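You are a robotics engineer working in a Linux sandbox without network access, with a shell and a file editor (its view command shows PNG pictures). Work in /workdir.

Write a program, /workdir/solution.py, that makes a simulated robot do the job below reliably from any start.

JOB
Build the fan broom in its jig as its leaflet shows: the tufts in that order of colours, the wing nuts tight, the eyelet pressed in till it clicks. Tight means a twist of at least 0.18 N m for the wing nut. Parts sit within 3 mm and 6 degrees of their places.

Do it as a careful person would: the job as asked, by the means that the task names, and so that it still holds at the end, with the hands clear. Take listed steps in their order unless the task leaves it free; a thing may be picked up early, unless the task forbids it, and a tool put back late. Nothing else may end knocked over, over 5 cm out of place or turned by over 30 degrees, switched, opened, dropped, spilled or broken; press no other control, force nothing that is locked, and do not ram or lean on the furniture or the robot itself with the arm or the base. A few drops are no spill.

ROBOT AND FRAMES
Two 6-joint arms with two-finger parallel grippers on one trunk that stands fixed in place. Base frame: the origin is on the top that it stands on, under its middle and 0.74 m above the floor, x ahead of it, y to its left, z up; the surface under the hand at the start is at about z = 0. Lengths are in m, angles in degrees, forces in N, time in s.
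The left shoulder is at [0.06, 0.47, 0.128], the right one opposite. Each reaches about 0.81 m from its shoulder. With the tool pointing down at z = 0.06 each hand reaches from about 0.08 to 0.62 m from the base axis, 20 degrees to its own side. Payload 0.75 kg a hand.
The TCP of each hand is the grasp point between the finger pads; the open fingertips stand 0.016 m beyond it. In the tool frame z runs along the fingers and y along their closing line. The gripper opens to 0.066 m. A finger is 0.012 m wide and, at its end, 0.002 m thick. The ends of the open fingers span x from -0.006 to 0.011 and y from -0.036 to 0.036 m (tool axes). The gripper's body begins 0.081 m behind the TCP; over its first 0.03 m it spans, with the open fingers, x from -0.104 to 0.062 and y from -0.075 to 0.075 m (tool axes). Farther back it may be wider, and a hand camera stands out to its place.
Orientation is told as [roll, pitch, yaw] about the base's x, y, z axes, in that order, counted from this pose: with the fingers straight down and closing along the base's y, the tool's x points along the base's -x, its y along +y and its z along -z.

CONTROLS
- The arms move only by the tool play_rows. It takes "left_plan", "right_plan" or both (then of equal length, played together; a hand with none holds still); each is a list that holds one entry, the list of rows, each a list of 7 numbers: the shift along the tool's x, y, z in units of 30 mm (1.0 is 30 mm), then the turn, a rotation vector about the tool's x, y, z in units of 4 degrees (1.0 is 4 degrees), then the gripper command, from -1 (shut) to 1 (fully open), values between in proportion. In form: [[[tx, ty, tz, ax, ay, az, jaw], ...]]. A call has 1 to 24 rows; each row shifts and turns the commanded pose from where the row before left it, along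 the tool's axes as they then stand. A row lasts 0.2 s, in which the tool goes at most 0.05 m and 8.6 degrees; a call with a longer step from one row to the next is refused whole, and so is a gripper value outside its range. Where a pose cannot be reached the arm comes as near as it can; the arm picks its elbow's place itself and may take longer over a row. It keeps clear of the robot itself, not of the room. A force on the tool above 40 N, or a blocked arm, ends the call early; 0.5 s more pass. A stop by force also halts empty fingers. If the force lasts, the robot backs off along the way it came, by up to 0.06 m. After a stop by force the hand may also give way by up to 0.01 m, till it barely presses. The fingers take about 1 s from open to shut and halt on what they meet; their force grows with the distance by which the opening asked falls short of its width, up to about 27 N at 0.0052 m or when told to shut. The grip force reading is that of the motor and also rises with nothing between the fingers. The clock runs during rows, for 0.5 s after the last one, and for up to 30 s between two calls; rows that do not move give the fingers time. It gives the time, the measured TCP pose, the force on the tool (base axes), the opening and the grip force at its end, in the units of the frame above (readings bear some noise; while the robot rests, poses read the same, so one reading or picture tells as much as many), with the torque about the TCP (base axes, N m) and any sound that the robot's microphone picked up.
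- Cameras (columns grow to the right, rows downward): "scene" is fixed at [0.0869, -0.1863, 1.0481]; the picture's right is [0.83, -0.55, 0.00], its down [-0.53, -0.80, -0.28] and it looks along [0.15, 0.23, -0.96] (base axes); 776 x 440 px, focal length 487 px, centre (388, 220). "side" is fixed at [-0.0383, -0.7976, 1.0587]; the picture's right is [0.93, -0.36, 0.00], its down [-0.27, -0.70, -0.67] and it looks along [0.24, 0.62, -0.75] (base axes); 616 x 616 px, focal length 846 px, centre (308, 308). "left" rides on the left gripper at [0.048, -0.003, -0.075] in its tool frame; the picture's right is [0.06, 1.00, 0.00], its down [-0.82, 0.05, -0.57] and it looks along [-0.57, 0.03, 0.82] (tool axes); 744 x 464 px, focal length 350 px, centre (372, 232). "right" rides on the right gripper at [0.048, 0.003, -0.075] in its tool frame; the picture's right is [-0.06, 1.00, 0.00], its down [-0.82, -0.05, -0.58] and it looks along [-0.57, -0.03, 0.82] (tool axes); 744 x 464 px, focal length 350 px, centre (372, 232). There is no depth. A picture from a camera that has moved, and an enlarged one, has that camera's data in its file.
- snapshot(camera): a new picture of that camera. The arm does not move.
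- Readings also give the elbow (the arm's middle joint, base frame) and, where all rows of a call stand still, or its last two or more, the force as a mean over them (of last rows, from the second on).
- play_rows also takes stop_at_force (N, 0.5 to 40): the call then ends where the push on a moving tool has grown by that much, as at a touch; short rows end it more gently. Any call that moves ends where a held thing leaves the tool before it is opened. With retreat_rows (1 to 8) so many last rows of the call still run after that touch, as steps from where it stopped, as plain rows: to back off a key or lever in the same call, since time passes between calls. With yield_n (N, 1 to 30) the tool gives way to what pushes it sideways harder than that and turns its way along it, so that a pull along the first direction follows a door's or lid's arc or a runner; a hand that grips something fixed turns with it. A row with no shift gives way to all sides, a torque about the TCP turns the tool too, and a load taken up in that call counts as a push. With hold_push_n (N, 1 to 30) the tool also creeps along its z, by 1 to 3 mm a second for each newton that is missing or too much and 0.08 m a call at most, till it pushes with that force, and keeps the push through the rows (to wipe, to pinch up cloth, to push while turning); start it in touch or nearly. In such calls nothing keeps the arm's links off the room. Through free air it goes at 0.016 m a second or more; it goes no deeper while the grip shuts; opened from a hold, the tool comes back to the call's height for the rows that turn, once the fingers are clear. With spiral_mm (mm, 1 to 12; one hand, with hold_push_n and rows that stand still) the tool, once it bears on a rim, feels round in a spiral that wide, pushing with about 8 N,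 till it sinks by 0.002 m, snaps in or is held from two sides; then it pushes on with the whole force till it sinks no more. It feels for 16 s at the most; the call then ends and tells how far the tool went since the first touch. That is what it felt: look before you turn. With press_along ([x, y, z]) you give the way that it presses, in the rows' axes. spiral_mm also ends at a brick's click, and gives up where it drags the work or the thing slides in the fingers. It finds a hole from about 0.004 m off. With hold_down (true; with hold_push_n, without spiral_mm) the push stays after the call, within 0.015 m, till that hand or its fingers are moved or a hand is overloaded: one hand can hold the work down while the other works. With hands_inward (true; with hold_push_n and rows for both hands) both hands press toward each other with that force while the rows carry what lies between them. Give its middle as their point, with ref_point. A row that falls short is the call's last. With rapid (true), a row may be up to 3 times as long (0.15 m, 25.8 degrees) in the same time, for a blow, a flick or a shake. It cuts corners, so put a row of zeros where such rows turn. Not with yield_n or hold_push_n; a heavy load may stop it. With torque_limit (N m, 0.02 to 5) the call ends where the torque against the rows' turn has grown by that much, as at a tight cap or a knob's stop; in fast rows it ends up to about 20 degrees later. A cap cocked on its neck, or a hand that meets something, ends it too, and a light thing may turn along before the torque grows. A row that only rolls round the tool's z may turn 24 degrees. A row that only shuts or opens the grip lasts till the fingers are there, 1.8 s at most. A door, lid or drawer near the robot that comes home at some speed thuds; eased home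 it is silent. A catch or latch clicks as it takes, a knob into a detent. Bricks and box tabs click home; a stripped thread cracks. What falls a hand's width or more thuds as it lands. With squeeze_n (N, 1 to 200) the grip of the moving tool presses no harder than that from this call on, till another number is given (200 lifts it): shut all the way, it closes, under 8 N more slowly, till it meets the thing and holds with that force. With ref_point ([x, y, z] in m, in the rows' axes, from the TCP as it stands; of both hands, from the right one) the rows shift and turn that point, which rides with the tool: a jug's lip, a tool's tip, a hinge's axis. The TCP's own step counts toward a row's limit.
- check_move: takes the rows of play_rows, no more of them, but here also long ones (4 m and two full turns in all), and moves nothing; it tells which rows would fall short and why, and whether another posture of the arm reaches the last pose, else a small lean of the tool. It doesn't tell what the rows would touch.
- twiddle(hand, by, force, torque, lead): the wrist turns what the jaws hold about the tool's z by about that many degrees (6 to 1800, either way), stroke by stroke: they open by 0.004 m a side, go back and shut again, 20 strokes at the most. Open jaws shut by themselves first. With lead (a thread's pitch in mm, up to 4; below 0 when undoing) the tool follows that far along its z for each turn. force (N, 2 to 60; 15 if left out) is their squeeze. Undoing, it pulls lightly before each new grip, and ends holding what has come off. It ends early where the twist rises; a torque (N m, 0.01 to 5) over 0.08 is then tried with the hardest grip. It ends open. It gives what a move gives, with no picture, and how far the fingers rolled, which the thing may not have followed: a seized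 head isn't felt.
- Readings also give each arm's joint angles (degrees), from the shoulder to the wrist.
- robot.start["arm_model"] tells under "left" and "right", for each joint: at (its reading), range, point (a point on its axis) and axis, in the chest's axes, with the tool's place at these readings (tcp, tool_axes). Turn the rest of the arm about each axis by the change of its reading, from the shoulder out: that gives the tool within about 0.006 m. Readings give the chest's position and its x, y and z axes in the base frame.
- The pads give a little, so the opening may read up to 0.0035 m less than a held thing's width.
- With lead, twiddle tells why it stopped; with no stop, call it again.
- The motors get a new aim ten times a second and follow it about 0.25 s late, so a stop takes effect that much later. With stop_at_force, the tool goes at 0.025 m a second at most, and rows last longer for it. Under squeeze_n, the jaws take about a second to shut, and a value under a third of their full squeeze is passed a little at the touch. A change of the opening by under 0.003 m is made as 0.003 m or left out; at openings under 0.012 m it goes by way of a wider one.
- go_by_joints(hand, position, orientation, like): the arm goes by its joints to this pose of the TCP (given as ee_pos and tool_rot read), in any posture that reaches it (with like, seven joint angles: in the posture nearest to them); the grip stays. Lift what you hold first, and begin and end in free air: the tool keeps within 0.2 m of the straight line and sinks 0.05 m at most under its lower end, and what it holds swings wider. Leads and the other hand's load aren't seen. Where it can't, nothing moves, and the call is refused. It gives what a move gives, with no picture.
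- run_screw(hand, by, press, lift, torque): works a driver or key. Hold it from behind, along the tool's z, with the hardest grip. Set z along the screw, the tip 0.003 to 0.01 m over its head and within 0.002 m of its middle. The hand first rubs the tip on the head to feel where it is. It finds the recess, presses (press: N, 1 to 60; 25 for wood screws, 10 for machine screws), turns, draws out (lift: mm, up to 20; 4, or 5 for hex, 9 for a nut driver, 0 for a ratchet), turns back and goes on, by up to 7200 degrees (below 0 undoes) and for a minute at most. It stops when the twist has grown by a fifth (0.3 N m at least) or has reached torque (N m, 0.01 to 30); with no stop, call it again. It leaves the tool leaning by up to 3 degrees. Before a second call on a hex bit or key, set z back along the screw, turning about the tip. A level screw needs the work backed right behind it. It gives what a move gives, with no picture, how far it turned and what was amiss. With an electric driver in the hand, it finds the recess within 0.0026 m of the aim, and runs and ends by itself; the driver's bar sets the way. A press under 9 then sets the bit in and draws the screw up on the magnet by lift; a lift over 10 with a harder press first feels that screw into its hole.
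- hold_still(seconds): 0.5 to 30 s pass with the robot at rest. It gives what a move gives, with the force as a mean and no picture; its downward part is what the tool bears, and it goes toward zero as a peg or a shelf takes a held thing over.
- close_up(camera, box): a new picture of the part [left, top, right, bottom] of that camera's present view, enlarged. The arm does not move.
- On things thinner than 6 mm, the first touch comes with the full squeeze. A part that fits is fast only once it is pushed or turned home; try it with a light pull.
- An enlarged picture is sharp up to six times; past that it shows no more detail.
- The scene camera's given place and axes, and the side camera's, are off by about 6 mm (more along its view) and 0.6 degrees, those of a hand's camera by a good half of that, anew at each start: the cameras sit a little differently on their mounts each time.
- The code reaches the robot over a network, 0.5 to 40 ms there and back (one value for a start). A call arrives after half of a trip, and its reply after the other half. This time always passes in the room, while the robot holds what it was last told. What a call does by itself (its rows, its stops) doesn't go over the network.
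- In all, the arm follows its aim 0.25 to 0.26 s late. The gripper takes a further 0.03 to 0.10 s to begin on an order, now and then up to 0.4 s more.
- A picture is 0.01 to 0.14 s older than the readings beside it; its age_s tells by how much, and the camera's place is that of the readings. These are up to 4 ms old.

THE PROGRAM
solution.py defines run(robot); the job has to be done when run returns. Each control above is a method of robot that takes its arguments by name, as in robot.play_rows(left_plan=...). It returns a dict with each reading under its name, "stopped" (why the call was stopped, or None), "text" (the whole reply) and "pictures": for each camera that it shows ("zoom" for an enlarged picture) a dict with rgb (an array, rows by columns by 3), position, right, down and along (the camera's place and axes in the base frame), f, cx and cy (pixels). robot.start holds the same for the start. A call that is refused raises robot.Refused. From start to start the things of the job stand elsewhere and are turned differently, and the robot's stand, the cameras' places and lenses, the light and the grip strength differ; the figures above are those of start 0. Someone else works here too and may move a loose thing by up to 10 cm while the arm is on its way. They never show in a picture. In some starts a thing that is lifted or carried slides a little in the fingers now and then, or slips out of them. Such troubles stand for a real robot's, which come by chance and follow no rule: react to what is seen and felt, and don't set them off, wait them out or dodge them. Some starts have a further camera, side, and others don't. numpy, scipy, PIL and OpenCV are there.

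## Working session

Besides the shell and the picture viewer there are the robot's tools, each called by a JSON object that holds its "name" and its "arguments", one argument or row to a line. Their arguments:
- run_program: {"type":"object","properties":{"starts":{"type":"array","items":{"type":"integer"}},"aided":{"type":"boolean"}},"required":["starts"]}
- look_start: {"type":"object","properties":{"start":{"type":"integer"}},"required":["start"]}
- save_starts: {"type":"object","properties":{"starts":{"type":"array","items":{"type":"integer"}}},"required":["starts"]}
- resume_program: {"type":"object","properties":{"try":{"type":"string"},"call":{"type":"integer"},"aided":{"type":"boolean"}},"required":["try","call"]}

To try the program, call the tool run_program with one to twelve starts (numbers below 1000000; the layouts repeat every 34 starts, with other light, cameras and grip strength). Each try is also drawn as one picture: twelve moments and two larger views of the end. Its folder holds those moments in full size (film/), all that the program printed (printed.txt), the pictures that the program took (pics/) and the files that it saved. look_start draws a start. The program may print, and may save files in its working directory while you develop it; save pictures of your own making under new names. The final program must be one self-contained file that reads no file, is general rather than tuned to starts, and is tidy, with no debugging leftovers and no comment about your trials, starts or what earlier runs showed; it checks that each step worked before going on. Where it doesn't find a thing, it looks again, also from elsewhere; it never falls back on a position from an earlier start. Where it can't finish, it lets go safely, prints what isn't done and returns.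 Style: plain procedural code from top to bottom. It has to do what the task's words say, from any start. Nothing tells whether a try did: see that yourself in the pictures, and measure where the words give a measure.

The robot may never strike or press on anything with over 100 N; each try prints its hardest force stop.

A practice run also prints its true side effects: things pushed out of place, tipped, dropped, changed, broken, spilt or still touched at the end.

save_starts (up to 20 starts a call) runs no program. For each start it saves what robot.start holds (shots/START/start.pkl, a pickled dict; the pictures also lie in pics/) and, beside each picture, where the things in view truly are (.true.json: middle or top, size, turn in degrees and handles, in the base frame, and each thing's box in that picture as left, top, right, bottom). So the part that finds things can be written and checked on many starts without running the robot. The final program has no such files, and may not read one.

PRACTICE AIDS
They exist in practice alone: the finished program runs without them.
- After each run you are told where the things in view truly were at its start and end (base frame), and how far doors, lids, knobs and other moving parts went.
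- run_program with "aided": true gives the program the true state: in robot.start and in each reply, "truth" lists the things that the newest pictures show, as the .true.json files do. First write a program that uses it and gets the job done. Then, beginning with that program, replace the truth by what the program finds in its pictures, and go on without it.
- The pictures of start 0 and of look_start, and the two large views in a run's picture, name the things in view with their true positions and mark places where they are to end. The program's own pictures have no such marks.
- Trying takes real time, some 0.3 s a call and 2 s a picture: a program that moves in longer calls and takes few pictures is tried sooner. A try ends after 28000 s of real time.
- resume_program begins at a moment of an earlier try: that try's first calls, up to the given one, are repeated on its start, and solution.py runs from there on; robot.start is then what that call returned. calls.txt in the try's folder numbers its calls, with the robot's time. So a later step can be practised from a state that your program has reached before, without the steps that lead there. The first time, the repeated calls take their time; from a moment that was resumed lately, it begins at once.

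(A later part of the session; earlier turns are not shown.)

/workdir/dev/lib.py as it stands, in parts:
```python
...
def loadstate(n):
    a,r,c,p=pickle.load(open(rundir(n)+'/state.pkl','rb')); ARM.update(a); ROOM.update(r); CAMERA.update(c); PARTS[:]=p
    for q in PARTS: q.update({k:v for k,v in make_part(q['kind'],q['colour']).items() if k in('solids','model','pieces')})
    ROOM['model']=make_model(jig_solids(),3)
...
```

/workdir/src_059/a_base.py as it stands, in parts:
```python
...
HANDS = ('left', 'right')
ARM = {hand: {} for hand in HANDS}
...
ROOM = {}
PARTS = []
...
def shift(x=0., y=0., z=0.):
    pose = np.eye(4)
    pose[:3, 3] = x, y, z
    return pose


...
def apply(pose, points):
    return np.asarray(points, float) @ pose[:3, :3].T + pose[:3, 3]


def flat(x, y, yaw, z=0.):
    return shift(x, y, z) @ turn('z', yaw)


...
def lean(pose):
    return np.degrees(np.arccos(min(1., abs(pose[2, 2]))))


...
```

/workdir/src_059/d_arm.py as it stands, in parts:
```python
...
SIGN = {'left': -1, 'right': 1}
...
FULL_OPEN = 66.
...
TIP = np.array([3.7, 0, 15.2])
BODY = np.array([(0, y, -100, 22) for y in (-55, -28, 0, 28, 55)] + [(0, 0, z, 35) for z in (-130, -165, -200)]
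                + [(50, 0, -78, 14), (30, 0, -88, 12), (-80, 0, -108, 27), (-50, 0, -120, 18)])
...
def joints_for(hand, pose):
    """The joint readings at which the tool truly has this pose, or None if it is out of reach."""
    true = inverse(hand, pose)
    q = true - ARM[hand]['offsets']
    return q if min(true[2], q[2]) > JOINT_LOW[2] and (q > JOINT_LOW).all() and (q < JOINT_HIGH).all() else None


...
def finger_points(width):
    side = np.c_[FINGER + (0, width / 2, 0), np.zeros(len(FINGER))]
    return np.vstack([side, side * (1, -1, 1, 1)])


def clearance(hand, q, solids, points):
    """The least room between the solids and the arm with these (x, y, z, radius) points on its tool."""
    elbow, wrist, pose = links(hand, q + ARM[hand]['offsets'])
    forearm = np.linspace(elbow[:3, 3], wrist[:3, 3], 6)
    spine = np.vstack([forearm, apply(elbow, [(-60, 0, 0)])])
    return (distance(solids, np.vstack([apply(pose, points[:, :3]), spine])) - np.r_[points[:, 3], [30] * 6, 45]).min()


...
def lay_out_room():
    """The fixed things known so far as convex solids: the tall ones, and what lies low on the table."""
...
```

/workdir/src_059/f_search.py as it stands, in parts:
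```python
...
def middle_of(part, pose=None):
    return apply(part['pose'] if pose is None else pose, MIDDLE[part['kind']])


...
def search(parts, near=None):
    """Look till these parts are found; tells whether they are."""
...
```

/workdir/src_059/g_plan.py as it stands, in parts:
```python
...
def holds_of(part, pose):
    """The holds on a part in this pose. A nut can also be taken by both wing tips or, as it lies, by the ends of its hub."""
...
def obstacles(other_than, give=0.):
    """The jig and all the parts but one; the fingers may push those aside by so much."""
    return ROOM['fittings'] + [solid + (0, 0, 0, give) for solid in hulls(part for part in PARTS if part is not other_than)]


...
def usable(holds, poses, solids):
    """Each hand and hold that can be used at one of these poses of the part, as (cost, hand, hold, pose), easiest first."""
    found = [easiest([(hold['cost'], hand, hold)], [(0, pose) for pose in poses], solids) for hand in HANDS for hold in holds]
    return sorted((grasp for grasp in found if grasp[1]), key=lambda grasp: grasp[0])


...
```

{"name": "run_program", "arguments": {
  "starts": [24,25]
}}

```text
start 24: the program ran to its end; ended at 51 s after 4206 calls; force stops 0; side effects: none; picture: runs/060_start24/film.png
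truly, at the start (base frame, m): green bound tuft middle [0.252, 0.372, 0.007], turned -83.0 degrees; red bound tuft middle [0.457, 0.18, 0.007], turned -167.0 degrees; yellow bound tuft middle [0.085, 0.315, 0.007], turned -168.0 degrees; blue bound tuft middle [0.455, 0.352, 0.007], turned -96.0 degrees; yellow bound tuft middle [0.606, 0.357, 0.007], turned -179.0 degrees; red bound tuft middle [0.122, 0.056, 0.007], turned 91.0 degrees; green bound tuft middle [0.358, 0.334, 0.007], turned -118.0 degrees; clamp bar middle [0.187, -0.311, 0.005], turned -125.0 degrees; washer middle [0.51, -0.155, 0.013], turned -90.0 degrees; washer middle [0.511, -0.206, 0.013], turned -86.0 degrees; washer middle [0.51, -0.265, 0.013], turned -90.0 degrees; wing nut middle [0.191, -0.107, 0.007], turned 131.0 degrees; wing nut middle [0.222, -0.04, 0.007], turned -19.0 degrees; wing nut middle [0.141, -0.167, 0.007], turned 72.0 degrees; hanging eyelet middle [0.545, 0.049, 0.011], turned -64.0 degrees; broom stock middle [0.385, -0.075, 0.033], turned -90.0 degrees
truly, at the end (base frame, m): green bound tuft middle [0.252, 0.372, 0.007], turned -83.0 degrees; red bound tuft middle [0.457, 0.18, 0.007], turned -167.0 degrees; yellow bound tuft middle [0.085, 0.315, 0.007], turned -168.0 degrees; blue bound tuft middle [0.455, 0.352, 0.007], turned -96.0 degrees; yellow bound tuft middle [0.606, 0.357, 0.007], turned -179.0 degrees; red bound tuft middle [0.122, 0.056, 0.007], turned 91.0 degrees; green bound tuft middle [0.358, 0.334, 0.007], turned -118.0 degrees; clamp bar middle [0.187, -0.311, 0.005], turned -125.0 degrees; washer middle [0.51, -0.155, 0.013], turned -90.0 degrees; washer middle [0.511, -0.206, 0.013], turned -86.0 degrees; washer middle [0.51, -0.265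, 0.013], turned -90.0 degrees; wing nut middle [0.191, -0.107, 0.007], turned 131.0 degrees; wing nut middle [0.222, -0.04, 0.007], turned -19.0 degrees; wing nut middle [0.141, -0.167, 0.007], turned 72.0 degrees; hanging eyelet middle [0.545, 0.049, 0.011], turned -64.0 degrees; top flange middle [0.375, -0.69, 0.009], turned -90.0 degrees
4196 905

start 25: the program ran to its end; ended at 137 s after 3714 calls; force stops 0; side effects: none; picture: runs/060_start25/film.png
truly, at the start (base frame, m): green bound tuft middle [0.34, 0.337, 0.007], turned -69.0 degrees; red bound tuft middle [0.505, 0.323, 0.007], turned -89.0 degrees; yellow bound tuft middle [0.137, 0.289, 0.007], turned 28.0 degrees; blue bound tuft middle [0.438, 0.348, 0.007], turned -88.0 degrees; yellow bound tuft middle [0.633, 0.378, 0.007], turned -157.0 degrees; red bound tuft middle [0.347, 0.193, 0.007], turned -163.0 degrees; green bound tuft middle [0.127, 0.104, 0.007], turned 117.0 degrees; clamp bar middle [0.365, -0.422, 0.005], turned -178.0 degrees; washer middle [0.512, -0.162, 0.013], turned -90.0 degrees; washer middle [0.51, -0.21, 0.013], turned -90.0 degrees; washer middle [0.51, -0.265, 0.013], turned -90.0 degrees; wing nut middle [0.193, -0.285, 0.007], turned -154.0 degrees; wing nut middle [0.291, -0.222, 0.007], turned -14.0 degrees; wing nut middle [0.257, -0.272, 0.007], turned -16.0 degrees; hanging eyelet middle [0.237, -0.04, 0.011], turned -128.0 degrees; broom stock middle [0.385, -0.075, 0.033], turned -90.0 degrees
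truly, at the end (base frame, m): green bound tuft middle [0.34, 0.337, 0.007], turned -69.0 degrees; red bound tuft middle [0.505, 0.323, 0.007], turned -89.0 degrees; yellow bound tuft middle [0.137, 0.289, 0.007], turned 28.0 degrees; blue bound tuft middle [0.438, 0.348, 0.007], turned -88.0 degrees; yellow bound tuft middle [0.633, 0.378, 0.007], turned -157.0 degrees; red bound tuft middle [0.347, 0.193, 0.007], turned -163.0 degrees; green bound tuft middle [0.127, 0.104, 0.007], turned 117.0 degrees; clamp bar middle [0.365, -0.422, 0.005], turned -178.0 degrees; washer middle [0.512, -0.162, 0.013], turned -90.0 degrees; washer middle [0.51, -0.21, 0.013], turned -90.0 degrees; washer middle [0.51, -0.265, 0.013], turned -90.0 degrees; wing nut middle [0.193, -0.285, 0.007], turned -154.0 degrees; wing nut middle [0.291, -0.222, 0.007], turned -14.0 degrees; wing nut middle [0.257, -0.272, 0.007], turned -16.0 degrees; hanging eyelet middle [0.237, -0.04, 0.011], turned -128.0 degrees; top flange middle [0.375, -0.69, 0.009], turned -90.0 degrees
3704 929
```

```bash
cd /workdir; cat > /tmp/m1.py <<'EOF'
import re,collections
D=[o for s in (24,25) for o in pickle.load(open(f'/workdir/runs/060_start{s}/mast.pkl','rb'))]
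bad=[o for o in D if 'fall short' in o[3]]
for o in bad[:3]+[o for o in D if 'fall short' not in o[3]][:1]: print(o[0],o[2][:3,3].round(),o[3][:900],'\n')
C=collections.Counter(re.sub(r'[-\d.]+','#',o[3])[:260] for o in D)
for k,v in C.most_common(14): print(v,k)
EOF
dev/py < /tmp/m1.py
```

```text
right [-71. -75.  15.] right hand would fall short: row 11, 12, 13, 14, 15, 16 (row 11: the arm would meet the robot's body; short by 0.022 m and 4.0 degrees; another posture of the arm reaches the last pose) 

right [ 66. -49.  18.] right hand would fall short: row 15, 16 (row 15: the arm would meet the robot's body; short by 0.024 m and 0.0 degrees; no clear posture reaches the last pose from here; it does with the tool turned by [14.0, 2.0, -6.0] degrees about the base axes) 

right [-38. -66.  13.] right hand would fall short: row 16 (row 16: the arm would meet the robot's body; short by 0.072 m and 26.0 degrees; no clear posture reaches the last pose from here; it does with the tool turned by [-3.0, 10.0, 11.0] degrees about the base axes) 

right [-64. -83.  18.] every row is in reach 

6066 every row is in reach
225 left hand would fall short: row # (row #: the arm would meet the robot's body; short by # m and # degrees; no clear posture reaches the last pose from here; it does with the tool turned by [#, #, #] degrees about the base axes)
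223 right hand would fall short: row # (row #: the arm would meet the robot's body; short by # m and # degrees; no clear posture reaches the last pose from here; it does with the tool turned by [#, #, #] degrees about the base axes)
168 left hand would fall short: row #, # (row #: the arm would meet the robot's body; short by # m and # degrees; no clear posture reaches the last pose from here; it does with the tool turned by [#, #, #] degrees about the base axes)
161 right hand would fall short: row #, # (row #: the arm would meet the robot's body; short by # m and # degrees; no clear posture reaches the last pose from here; it does with the tool turned by [#, #, #] degrees about the base axes)
144 right hand would fall short: row #, # (row #: the arm would meet the robot's body; short by # m and # degrees; no clear posture reaches the last pose from here)
114 left hand would fall short: row #, # (row #: the arm would meet the robot's body; short by # m and # degrees; no clear posture reaches the last pose from here)
66 right hand would fall short: row #, #, #, #, #, # (row #: the arm would meet the robot's body; short by # m and # degrees; another posture of the arm reaches the last pose)
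65 left hand would fall short: row #, # (row #: the arm would meet the robot's body; short by # m and # degrees; another posture of the arm reaches the last pose)
64 left hand would fall short: row #, #, #, #, #, # (row #: the arm would meet the robot's body; short by # m and # degrees; another posture of the arm reaches the last pose)
61 right hand would fall short: row #, # (row #: the arm would meet the robot's body; short by # m and # degrees; another posture of the arm reaches the last pose)
46 left hand would fall short: row #, #, #, #, # (row #: the arm would meet the robot's body; short by # m and # degrees; no clear posture reaches the last pose from here; it does with the tool turned by [#, #, #] degrees about the base axes)
42 right hand would fall short: row #, #, #, #, # (row #: the arm would meet the robot's body; short by # m and # degrees; no clear posture reaches the last pose from here; it does with the tool turned by [#, #, #] degrees about the base axes)
37 left hand would fall short: row #, #, #, #, # (row #: the arm would meet the robot's body; short by # m and # degrees; another posture of the arm reaches the last pose)
```

```bash
cd /workdir; cat > /tmp/m2.py <<'EOF'
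import re,collections
D=[o for s in (24,25) for o in pickle.load(open(f'/workdir/runs/060_start{s}/mast.pkl','rb'))]
for h in HANDS: ARM[h].update(offsets=np.zeros(6))
lay_out_room()
pts=np.vstack([BODY,finger_points(FULL_OPEN)])
rows=[]
for h,q,pose,t in D:
    m=re.search(r'short: row (\d+)',t); first=int(m.group(1)) if m else 0
    tip=apply(pose,TIP); 
    rows.append((first,norm(tip[:2]),np.degrees(np.arctan2(tip[1]*-SIGN[h],tip[0])),lean(pose),clearance(h,q,ROOM['body'][:3],pts)))
R=np.array(rows); print(collections.Counter(R[:,0].astype(int).tolist()))
print('by clearance'); 
for a in range(-25,70,5):
    m=(R[:,4]>=a)&(R[:,4]<a+5); print(a,m.sum(),'ok %.2f'%(R[m,0]==0).mean() if m.any() else '', 'early %.2f'%((R[m,0]>0)&(R[m,0]<13)).mean() if m.any() else '')
print('rho x phi ok share')
for a in range(55,135,10):
    print(a,['%3d/%3d'%((m&(R[:,0]==0)).sum(),m.sum()) for b in range(-30,150,30) for m in [(R[:,1]>=a)&(R[:,1]<a+10)&(R[:,2]>=b)&(R[:,2]<b+30)]])
EOF
dev/py < /tmp/m2.py; cat > /tmp/m3.py <<'EOF'
loadstate((59,228)); lay_out_room()
part=PARTS[4]; part['pose']=flat(64,35,-175,7)@shift(0,-31); print(middle_of(part), {h:ARM[h]['offsets'] for h in HANDS})
def is_allowed(hand,q): return True
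pts=np.vstack([BODY,finger_points(FULL_OPEN)])
for c,h,hold,pose in usable(holds_of(part,part['pose']),[part['pose']],obstacles(part)):
    T=pose@hold['pose']; q=joints_for(h,T); print('%.1f'%c,h,apply(T,TIP).round(),'lean %d'%lean(T),T[:3,2].round(2),'clr %.0f'%clearance(h,q,ROOM['body'],pts))
EOF
dev/py < /tmp/m3.py
```

```text
Counter({0: 6066, 15: 704, 16: 516, 12: 239, 11: 206, 14: 114, 13: 36, 10: 19})
by clearance
-25 0  
-20 14 ok 0.00 early 0.07
-15 130 ok 0.00 early 0.11
-10 305 ok 0.00 early 0.17
-5 572 ok 0.14 early 0.10
0 1157 ok 0.50 early 0.12
5 1005 ok 0.80 early 0.10
10 932 ok 0.94 early 0.05
15 756 ok 0.96 early 0.03
20 643 ok 0.98 early 0.01
25 555 ok 0.98 early 0.02
30 443 ok 0.99 early 0.01
35 363 ok 0.99 early 0.01
40 300 ok 0.99 early 0.01
45 239 ok 1.00 early 0.00
50 164 ok 1.00 early 0.00
55 138 ok 1.00 early 0.00
60 76 ok 1.00 early 0.00
65 58 ok 1.00 early 0.00
rho x phi ok share
55 [' 10/ 26', ' 12/ 34', '  7/ 28', '  5/ 39', '  7/ 23', '  7/ 31']
65 [' 22/ 76', ' 38/ 88', ' 32/ 79', ' 19/ 71', ' 18/ 72', ' 29/ 88']
75 [' 53/110', ' 60/121', ' 60/123', ' 59/129', ' 70/149', ' 50/136']
85 [' 85/137', '123/171', '121/174', '103/157', '125/179', '105/178']
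95 ['132/162', '159/191', '137/175', '167/208', '175/223', '121/174']
105 ['169/181', '195/209', '242/258', '194/220', '189/231', '170/245']
115 ['209/215', '208/217', '270/283', '248/263', '201/220', '210/266']
125 ['215/219', '244/249', '239/245', '260/272', '262/284', '230/271']
[64. 35.  7.] {'left': array([-1.24, -0.04, -0.13,  2.66,  1.48, -2.58]), 'right': array([ 0.1 ,  0.04, -0.05, -0.25,  0.57,  1.39])}
9.4 right [62. 54.  5.] lean 7 [-0.14 -0.01 -0.99] clr -4
10.1 right [62. 54.  5.] lean 15 [-0.27 -0.02 -0.96] clr -1
10.9 right [62. 53.  5.] lean 12 [-0.12 -0.18 -0.98] clr -1
11.1 right [62. 54.  5.] lean 18 [-0.29  0.14 -0.95] clr -7
11.4 left [62. 53.  5.] lean 18 [-0.26 -0.19 -0.95] clr 4
11.6 left [62. 53.  5.] lean 25 [-0.25 -0.35 -0.9 ] clr 7
11.7 left [62. 53.  5.] lean 12 [-0.12 -0.18 -0.98] clr -4
11.9 left [62. 53.  5.] lean 21 [-0.11 -0.35 -0.93] clr 1
12.4 right [62. 53.  5.] lean 18 [-0.26 -0.19 -0.95] clr 4
12.6 left [62. 53.  5.] lean 18 [-0.26 -0.19 -0.95] clr 1
12.9 left [62. 54.  5.] lean 15 [-0.27 -0.02 -0.96] clr -8
13.1 left [62. 53.  5.] lean 25 [-0.25 -0.35 -0.9 ] clr 5
13.2 right [62. 54.  5.] lean 15 [-0.27 -0.02 -0.96] clr -8
```

```bash
cd /workdir; cat > /tmp/m4.py <<'EOF'
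import re,glob,numpy as np
for f in sorted(glob.glob('/workdir/runs/0[45]*_start*/log.txt')):
    if re.search(r'05[56]_',f): continue
    last=None; lost=None
    for l in open(f):
        m=re.search(r'plan ===== (.*?) \(\[(.*?)\], (-?\d+), (\d+)\)',l)
        if m:
            cur=(m.group(1),np.array(eval(m.group(2))),int(m.group(3)),int(m.group(4)),l.split(']')[0])
            if lost and cur[0]==lost[0]:
                d=np.linalg.norm((cur[1]-lost[1])[:2])
                if d>12: print(f.split('/')[3],lost[4],cur[0],lost[1],cur[1],'d %.0f'%d,'dyaw',(cur[2]-lost[2]+180)%360-180,lost[3],cur[3])
            last=cur; lost=cur; 
        if 'pick True' in l: lost=None
EOF
python3 /tmp/m4.py
```

```text
040_start1 [114 t229 p35 nut [ 338 -179    6] [  38 -109    7] d 308 dyaw -17 65 90
040_start11 [53 t225 p29 nut [210  91   7] [228 154   7] d 66 dyaw 9 90 90
040_start11 [65 t286 p35 nut [227 153   7] [ 120 -266    7] d 432 dyaw 117 90 90
040_start14 [53 t136 p29 nut [ 338 -228    7] [ 290 -468    7] d 245 dyaw -47 90 90
040_start14 [55 t150 p30 nut [ 290 -468    7] [ 204 -490    6] d 89 dyaw -6 90 65
040_start14 [78 t207 p38 nut [ 203 -490    6] [ 197 -476    7] d 15 dyaw 20 65 90
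040_start14 [82 t221 p40 nut [ 197 -476    7] [147  28   7] d 506 dyaw 128 90 90
040_start2 [124 t286 p40 nut [ 138 -144    7] [ 199 -154    7] d 62 dyaw -7 90 90
040_start21 [76 t278 p34 nut [ 228 -269    7] [ 544 -110    7] d 354 dyaw 46 90 90
040_start21 [167 t422 p43 nut [ 545 -112    7] [ 467 -327    7] d 229 dyaw 59 90 90
040_start26 [77 t249 p36 nut [535 -31   7] [520 -95   6] d 66 dyaw -8 90 65
040_start26 [132 t374 p49 nut [  84 -266    7] [  92 -275    7] d 12 dyaw -6 90 90
040_start29 [130 t324 p42 nut [ 73 -59   7] [217 208   7] d 303 dyaw -56 90 90
040_start29 [179 t412 p50 nut [ 88 605   7] [ 282 -149    7] d 779 dyaw 175 90 90
040_start32 [66 t241 p33 nut [ 158 -283    7] [ 174 -289    6] d 17 dyaw -20 90 65
040_start32 [86 t281 p37 nut [ 168 -292    7] [179  53   7] d 345 dyaw -146 90 90
040_start32 [104 t314 p40 nut [176  52   7] [ 160 -288    6] d 340 dyaw 144 90 65
040_start32 [181 t599 p84 nut [ 157 -291    7] [ 383 -273    7] d 227 dyaw -83 90 90
040_start6 [153 t385 p53 washer [ 191 -262    1] [ 506 -267    8] d 315 dyaw -15 0 0
040_start8 [45 t118 p23 nut [ 201 -225    7] [ 209 -234    7] d 12 dyaw 29 90 90
040_start8 [131 t286 p40 nut [  68 -108    7] [  44 -122    7] d 28 dyaw 36 90 90
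040_start8 [136 t298 p43 nut [  44 -122    7] [196 -90   7] d 155 dyaw -31 90 90
044_start1 [397 t50 p24 blue tuft [394 320   7] [347 363   7] d 64 dyaw 0 0 0
044_start1 [1451 t787 p184 nut [ 348 -172    7] [318 208   7] d 381 dyaw 80 90 90
044_start1 [1491 t878 p217 nut [318 208   7] [186 166   7] d 139 dyaw 120 90 90
044_start2 [473 t345 p85 green tuft [182  38   7] [179 108   7] d 70 dyaw 0 0 0
047_start7 [178 t126 p30 yellow tuft [632 261   7] [582 298   7] d 62 dyaw 1 0 0
048_start1 [523 t156 p46 yellow tuft [ 47 278   7] [-13 304   7] d 65 dyaw 1 0 0
048_start14 [52 t54 p26 yellow tuft [319 165   7] [375 179   7] d 58 dyaw -2 0 0
048_start21 [665 t408 p106 green tuft [387 246   7] [297 230   7] d 91 dyaw -2 0 0
048_start27 [591 t574 p141 washer [374 -36  44] [378 -19  44] d 17 dyaw 102 0 0
048_start27 [1090 t1318 p280 nut [ 371 -135   22] [ 456 -184   19] d 98 dyaw -151 74 90
048_start27 [1147 t1642 p321 nut [ 456 -184   19] [ 358 -236   40] d 111 dyaw -170 90 90
048_start27 [1196 t1957 p356 nut [ 358 -236   40] [ 456 -331   19] d 136 dyaw 1 90 90
048_start27 [1495 t3444 p583 nut [ 456 -331   19] [ 456 -184   19] d 147 dyaw 169 90 90
048_start27 [1790 t4819 p804 nut [ 456 -184   19] [ 457 -331   19] d 147 dyaw -176 90 90
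048_start27 [1837 t5151 p839 nut [ 457 -331   19] [ 456 -183   19] d 148 dyaw 176 90 90
048_start32 [1679 t1445 p233 nut [177  52   9] [ 448 -334   19] d 472 dyaw 165 90 90
048_start4 [895 t622 p167 clamp [ 531 -507    7] [ 546 -523    4] d 22 dyaw -13 0 0
048_start4 [1214 t988 p257 washer [ 508 -157   13] [ 424 -117   13] d 93 dyaw -1 0 0
048_start6 [1266 t1123 p244 nut [ 276 -275    7] [ 320 -255    7] d 48 dyaw -177 90 90
048_start6 [1317 t1233 p255 nut [ 308 -259    7] [ 287 -301    7] d 47 dyaw -156 90 90
048_start6 [1351 t1278 p260 nut [ 285 -302    7] [ 272 -266    6] d 38 dyaw -74 90 65
048_start9 [362 t219 p53 yellow tuft [119 267   7] [ 82 212   7] d 66 dyaw 5 0 0
049_start32 [1983 t1535 p233 nut [174  58   6] [221  91   6] d 57 dyaw 75 65 65
049_start48 [742 t708 p176 red tuft [   4 -212    7] [137 265   7] d 495 dyaw 85 0 0
049_start48 [1901 t1897 p348 nut [ 338 -228    7] [ 330 -239    6] d 14 dyaw -36 90 65
049_start6 [146 t124 p33 nut [246 126   7] [283 217   6] d 98 dyaw 33 90 65
050_start32 [196 t321 p60 nut [ 459 -186   19] [ 422 -305    6] d 125 dyaw -139 90 65
050_start32 [696 t1369 p299 nut [ 569 -396    6] [ 383 -272    7] d 224 dyaw 172 65 90
050_start32 [783 t1619 p325 nut [ 313 -265    7] [ 450 -554    8] d 320 dyaw -148 90 90
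050_start35 [256 t314 p55 nut [ 455 -237   19] [ 386 -219   19] d 71 dyaw -109 90 90
050_start35 [390 t612 p92 nut [ 386 -219   19] [ 327 -505    7] d 292 dyaw 116 90 90
050_start40 [326 t214 p37 nut [122 158   7] [101 158   7] d 21 dyaw -33 90 90
050_start44 [109 t246 p36 nut [ 493 -400    7] [ 614 -320    7] d 145 dyaw 94 90 90
050_start48 [382 t476 p140 nut [355 176   7] [ 338 -228    7] d 404 dyaw -45 90 90
050_start61 [238 t326 p64 nut [ 345 -250   19] [ 339 -239   40] d 13 dyaw -180 90 90
050_start61 [332 t628 p109 nut [ 339 -239   40] [ 343 -309    7] d 70 dyaw -56 90 90
050_start66 [252 t398 p77 nut [ 188 -165    6] [ 460 -185   19] d 273 dyaw -3 65 90
050_start66 [1458 t2730 p656 nut [ 458 -185   19] [ 383 -272    7] d 115 dyaw 84 90 90
051_start76 [63 t72 p26 green tuft [249 207   7] [235 120   7] d 88 dyaw 0 0 0
052_start102 [918 t684 p169 washer [ 459 -201   13] [ 442 -194    4] d 18 dyaw -1 0 10
052_start105 [575 t449 p92 green tuft [199 246   7] [137 182   7] d 89 dyaw -2 0 0
052_start108 [164 t122 p32 nut [244 126   7] [304 167   7] d 73 dyaw -16 90 90
052_start110 [208 t186 p35 yellow tuft [567 210   7] [490 220   7] d 78 dyaw -1 0 0
052_start110 [1657 t1254 p215 nut [ 90 153   7] [ 76 155   6] d 14 dyaw -50 90 65
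052_start116 [1876 t1754 p358 nut [ 488 -435    6] [ 291 -469    7] d 200 dyaw 179 65 90
052_start119 [126 t128 p29 blue tuft [437 221   7] [447 144   7] d 78 dyaw 5 0 0
052_start121 [209 t163 p34 yellow tuft [597 284   7] [639 252   7] d 53 dyaw 5 0 0
052_start129 [975 t906 p190 nut [ 253 -309    7] [ 244 -301    7] d 12 dyaw 51 90 90
052_start131 [269 t73 p29 nut [216 208   7] [258 261   7] d 68 dyaw 6 90 90
058_start206 [940 t775 p178 washer [ 514 -264   13] [ 513 -210   13] d 54 dyaw 1 0 0
058_start208 [107 t187 p50 red tuft [507 173   7] [555 222   7] d 69 dyaw 3 0 0
058_start213 [361 t444 p73 red tuft [262 236   7] [184 216   7] d 81 dyaw -4 0 0
058_start213 [1267 t1510 p215 nut [ 570 -328    7] [361  72  38] d 451 dyaw 77 90 65
058_start213 [1462 t2038 p267 nut [361  72  38] [ 221 -223    7] d 327 dyaw 135 65 90
058_start214 [65 t74 p28 green tuft [222 149   7] [218 201   7] d 52 dyaw 1 0 0
058_start219 [283 t144 p31 yellow tuft [109 286   7] [ 47 256   7] d 69 dyaw 0 0 0
058_start220 [260 t285 p67 red tuft [ 314 -485    7] [138  68   7] d 580 dyaw 23 0 0
059_start227 [1188 t1204 p210 nut [ 176 -116    7] [  97 -141    7] d 83 dyaw 19 90 90
059_start227 [1671 t1931 p267 eyelet [ 576 -521   11] [ 337 -407   14] d 265 dyaw -89 67 0
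059_start229 [916 t800 p167 nut [ 189 -285    7] [ 192 -374    6] d 89 dyaw -25 90 65
059_start232 [1008 t852 p173 nut [162 -67   7] [153 -57   6] d 13 dyaw 8 90 65
059_start236 [67 t73 p30 yellow tuft [299 130   7] [329 227   7] d 102 dyaw 5 0 0
059_start237 [537 t405 p91 green tuft [384 272   7] [417 329   7] d 66 dyaw 0 0 0
```

```bash
cd /workdir; ls; wc -l src/*.py; diff -rq src src_059
```

```text
ck
dev
exp
pics
runs
shots
solution.py
src
src_039
src_044
src_046
src_048
src_049
src_052
src_055
src_056
src_058
src_059
start0
viz
    83 src/a_base.py
   116 src/b_models.py
   207 src/c_vision.py
   363 src/d_arm.py
   239 src/e_calib.py
   386 src/f_search.py
   196 src/g_plan.py
   429 src/h_handle.py
   282 src/i_finish.py
  2301 total
```

```bash
cd /workdir; cat src/g_plan.py
```

```text
# ---------------------------------------------------------------- choosing holds and resting places

DETOUR = 4.


def make_hold(pose, point, width, spare, cost, seats):
    """A way to hold a part: the tool's pose on it, and the point that the fingers press on."""
    return dict(pose=pose, pinch=apply(inv(pose), point), width=width, opening=min(FULL_OPEN, width + 2 * spare),
                cost=cost, seats=seats, touches=False)


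def grip(point, depth, width, spare, yaw, pitch, roll=0, cost=0., seats=True):
    """A hold with the fingertips so deep beyond the point."""
    pose = shift(*point) @ pointing(yaw, pitch, roll) @ shift(-TIP[0], 0, depth - TIP[2])
    return make_hold(pose, point, width, spare, cost + (roll / 12) ** 2, seats)


def low_grip(pose, point, across, floor, width, spare, pitch, cost=0., seats=True):
    """A hold across a flat part that lies in this pose, with the lower corner of the fingertips on or near the floor."""
    pinch, slope, side = apply(pose, point), np.radians(abs(pitch)), 1 if pitch >= 0 else -1
    lowest = pinch[2] - abs((pose @ across)[2, 0]) * width / 2 - 5.5
    height = min(3.5, pinch[2] - floor + .4)
    beside = (min(10, height / np.tan(slope + .01)) - height / np.tan(1.29 - slope)) / 2
    touches = lowest < floor + 4
    corner = flat(*pinch[:2], heading(pose @ across) + 90, floor + .4 if touches else lowest) @ shift(side * beside)
    on_part = inv(pose) @ corner @ pointing(0, pitch) @ shift(5 * side - TIP[0], 0, -TIP[2])
    return dict(make_hold(on_part, point, width, spare, cost, seats), touches=touches)


HOLDS = {
    'tuft': [grip((0, along, 0), depth, 13.8, spare, yaw, pitch, roll, cost + 1.5 * (yaw > 0), along > 40)
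             for along, depth, spare, cost in ((48, 3.5, 5.5, 0), (54, 2.5, 2.5, 4), (12, 2.5, 2.5, 6), (70, 2.5, 2.5, 12))
             for yaw in (90, -90) for pitch in range(-30, 31, 10) for roll in (-16, -8, 0, 8, 16)],
    'clamp': [grip((*polar(101, angle), 4.5), 2.5, 56, 5, yaw - angle, pitch, cost=abs(angle) / 4)
              for angle in (0, -20, 20) for yaw in (0, 180) for pitch in range(-18, 19, 6)],
    'washer': [grip((0, 0, 1.3), 3, 22, 6, 90, pitch, cost=.3 * (pitch < 0)) for pitch in range(-24, 41, 8)]
    + [low_grip(np.eye(4), (0, 0, 1.3), np.eye(4), 0, 22, spare, pitch, cost=12 - spare)
       for spare in (6, 2.5) for pitch in range(-16, 33, 8)],
    'nut': [grip((0, 0, 5), 2.5, 14, 7, 0, pitch) for pitch in range(-25, 26, 5)],
    'eyelet': [grip((0, 0, 14 if 115 < pitch < 245 else 17), 3, 23, spare, 90, pitch, cost=6 - spare, seats=abs(pitch) < 45)
               for spare in (6, 2.5) for pitch in [*range(-40, 41, 8), *range(50, 311, 10)]]}
TIPPING = {'nut': 20, 'eyelet': 10}


def hub_grip(pose, spare, yaw, pitch, roll):
    """A hold on the ends of a lying nut's hub, with only a corner of the fingertips; a whole one would wedge between the wings."""
    corner = flat(*apply(pose, (0, 0, 6))[:2], heading(pose) + yaw, apply(pose, (0, 0, 4.5))[2] + 1.7) @ shift(np.sign(pitch))
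    on_part = inv(pose) @ corner @ pointing(0, pitch, roll) @ shift(5 * np.sign(pitch) - TIP[0], 0, -TIP[2])
    return make_hold(on_part, (0, 0, 4.5), 10, spare, 5 - spare + (roll / 8) ** 2, False)


def holds_of(part, pose):
    """The holds on a part in this pose. A nut can also be taken by both wing tips or, as it lies, by the ends of its hub."""
    if part['kind'] != 'nut':
        return HOLDS[part['kind']]
    floor = floor_of(part, pose)
    tips = [low_grip(pose, (0, 0, 16), turn('y', flip), floor, 36, spare, pitch, 7 - spare, False)
            for flip in (0, 180) for pitch in range(-50, 51, 5) for spare in (7, 3)]
    hubs = [hub_grip(pose, *way) for way in itertools.product((4.5, 3), (0, 180), (-32, -24, 24, 32), (-10, 0, 10))]
    return HOLDS['nut'] + tips + hubs * int(lean(pose) > 45)


def obstacles(other_than, give=0.):
    """The jig and all the parts but one; the fingers may push those aside by so much."""
    return ROOM['fittings'] + [solid + (0, 0, 0, give) for solid in hulls(part for part in PARTS if part is not other_than)]


def seated_hulls(parts):
    """The room that these parts will take up in the jig."""
    return hulls(dict(part, pose=ROOM['jig'] @ part['seat']) for part in parts)


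def room_at(pose, opening, solids):
    """The least room about the gripper in this pose; a fingertip that would land on something leaves none at all."""
    body = distance(solids, apply(pose, BODY[:, :3])) - 1.2 * BODY[:, 3]
    points, away = finger_points(opening)[:, :3], gaps(solids, apply(pose, [(0, 0, -20)]))[0]
    fingers = distance([solid for solid, gap in zip(solids, away) if gap < away.min() + 60], apply(pose, points))
    return min(body.min(), fingers.min()) if fingers[points[:, 2] > TIP[2] - 1].min() > .3 else -np.inf


def effort(hand, pose, opening, solids):
    """How awkward it is to work at this pose of the tool, and to come and go; infinite where it cannot be done."""
    joints = []
    for stop in (pose, shift(z=HOVER) @ pose, stand_off(pose)):
        joints.append(joints_for(hand, stop))
        if joints[-1] is None:
            return np.inf
    if (np.minimum(joints - JOINT_LOW, JOINT_HIGH - joints)[:, [0, 3, 4, 5]] < 3).any() or max(q[2] for q in joints) > 158:
        return np.inf
    points = np.vstack([BODY, finger_points(opening)])
    heights = apply(pose, points[:, :3])[:, 2] - points[:, 3]
    near = room_at(pose, opening, solids) if heights.min() > .1 else -np.inf
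    far = min(heights[:len(BODY)].min(), clearance(hand, joints[0], ROOM['tall'], points)) if near > -2 else 0
    if far < 6:
        return np.inf
    stretch = max(0, 60 - min(q[2] for q in joints)) / 14
    tightness = 36 / (max(near, 0) + 1.5) ** 2 + 10 * max(-near, 0) + 20 / far
    misses = sum(np.exp(-norm(untwist(inv(pose) @ missed)) / 30) for who, missed in ROOM['misses'] if who == hand)
    return (lean(pose) / 20) ** 2 + stretch ** 2 + tightness + (max(abs(q[5]) for q in joints) / 160) ** 8 + 8 * misses


def easiest(grasps, poses, solids, bound=np.inf):
    """The cheapest of some (cost, hand, hold) at one of some (cost, pose) of the part, as (cost, hand, hold, pose)."""
    best = (bound, None, None, None)
    for cost, hand, hold, *_ in grasps:
        for extra, pose in poses:
            down = -pose[2, :3] @ hold['pose'][:3, 2]
            if down > .5 and cost + extra + 16 * (1 - down) < best[0]:
                total = cost + extra + effort(hand, pose @ hold['pose'], hold['opening'], solids)
                if total < best[0] and is_allowed(hand, joints_for(hand, pose @ hold['pose'])):
                    best = total, hand, hold, pose
    return best


def usable(holds, poses, solids):
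    """Each hand and hold that can be used at one of these poses of the part, as (cost, hand, hold, pose), easiest first."""
    found = [easiest([(hold['cost'], hand, hold)], [(0, pose) for pose in poses], solids) for hand in HANDS for hold in holds]
    return sorted((grasp for grasp in found if grasp[1]), key=lambda grasp: grasp[0])


def footprint(part, pose):
    """Points low and at the straw's height over all of the table that the part covers in this pose."""
    cells = np.argwhere(paint(part['pieces'], shift(*-pose[:3, 3]) @ pose, 180, 6))[:, ::-1]
    return prism((cells - 30) * 6. + pose[:2, 3], 5, 27)


def is_in_the_way(part):
    """Whether the parts that go in before this one would overhang it or hem it in."""
    before = seated_hulls(itertools.takewhile(lambda other: other is not part, PARTS))
    if part['pose'] is None or not before or distance(before, middle_of(part)[None])[0] > 150:
        return False
    now, later = ([grasp[0] for grasp in usable(holds_of(part, part['pose']), alike(part, part['pose']), solids)] + [99]
                  for solids in (obstacles(part), obstacles(part) + before))
    return later[0] > now[0] + 1.5 or distance(before, footprint(part, part['pose'])).min() < 10


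def resting_places(part, hands, near, solids):
    """Poses in which the part can be put down on the table, free of all else and handy for these hands."""
    cells, solids = table_cells(), solids + ROOM['tall']
    room = distance(solids, cells)
    reach = np.array([norm(cells[:, :2] - shoulder(hand)[:2], axis=1) for hand in hands])
    cost = (np.maximum(reach - 470, 0) + np.maximum(280 - reach, 0)).sum(0) / 30 + norm(cells - near, axis=1) / 200
    cost = np.where((room > 30) & (cells[:, 0] > 40), cost + 250 / np.maximum(room, 1), np.inf)
    spots = 0
    while cost.min() < np.inf and spots < 12:
        spot = cells[cost.argmin()]
        poses = [flat(*spot[:2], yaw) @ rest for rest, span in RESTS[part['kind']][:2] for yaw in range(0, span, 20)]
        poses = [pose for pose in poses if distance(solids, footprint(part, pose)).min() > 10]
        cost[norm(cells - spot, axis=1) < (45 if poses else 5)] = np.inf
        spots += bool(poses)
        yield from poses


def releases(part, rest):
    """The (cost, pose) in which the part can be let go so that it comes to this rest."""
    most = TIPPING.get(part['kind'], 0) * (lean(rest) < 1)
    return [((tip / 8) ** 2, shift(z=7 * np.sin(np.radians(abs(tip)))) @ pose @ turn('x', tip))
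            for tip in sorted(range(-most, most + 1, 5), key=abs) for pose in alike(part, rest)]


def onward_cost(part, rest, gives, solids, bound):
    """What it costs to go on from a rest: to the seat, or else by a hold from the part's top, which can set it upright."""
    poses, later = [(0, pose) for pose in alike(part, rest)], gives[0][0] + 3 * DETOUR * (1 + part['moves'])
    cost = easiest(gives[:40], poses, solids, bound)[0]
    holds = [hold for hold in holds_of(part, rest) if hold['pose'][2, 2] < -.55] if cost > later else []
    return easiest([(later + hold['cost'], hand, hold) for hand in HANDS for hold in holds], poses, solids, cost)[0]


def plan(part, seats, aside=False):
    """The next move of a part, straight to a seat or to a rest from which that is easier; None if there is none.

    Gives the hand, the hold, the part's pose as that hold counts it, the pose to bring it to, and whether that is a seat.
    """
    solids, holds = obstacles(part), holds_of(part, part['pose'])
    takes = next(filter(None, (usable(holds, alike(part, part['pose']), obstacles(part, give)) for give in (0, 1.5, 3))), None)
    gives = usable([hold for hold in holds if hold['seats']], seats, solids)
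    if not gives:
        raise Trouble(f'the seat of the {part["kind"]} is blocked or out of reach')
    if not takes:
        return None
    best = min(((take[0] + give[0] - take[2]['cost'], *take[1:], give[3], True) for take in takes for give in gives
                if take[1] == give[1] and take[2] is give[2] and not aside), key=lambda move: move[0], default=(np.inf,))
    least = DETOUR + takes[0][0] + gives[0][0]
    later = solids + seated_hulls(PARTS)
    for rest in resting_places(part, {takes[0][1], gives[0][1]}, middle_of(part), later) if best[0] > least + 2 else ():
        bound = best[0] - DETOUR - takes[0][0]
        onward = onward_cost(part, rest, gives, later, bound)
        if onward >= bound:
            continue
        cost, hand, hold, release = easiest(takes, releases(part, rest), solids, best[0] - DETOUR - onward)
        if hand:
            start = next(take[3] for take in takes if take[1] == hand and take[2] is hold)
            best = DETOUR + onward + cost, hand, hold, start, release, False
    return best[1:] or None
```

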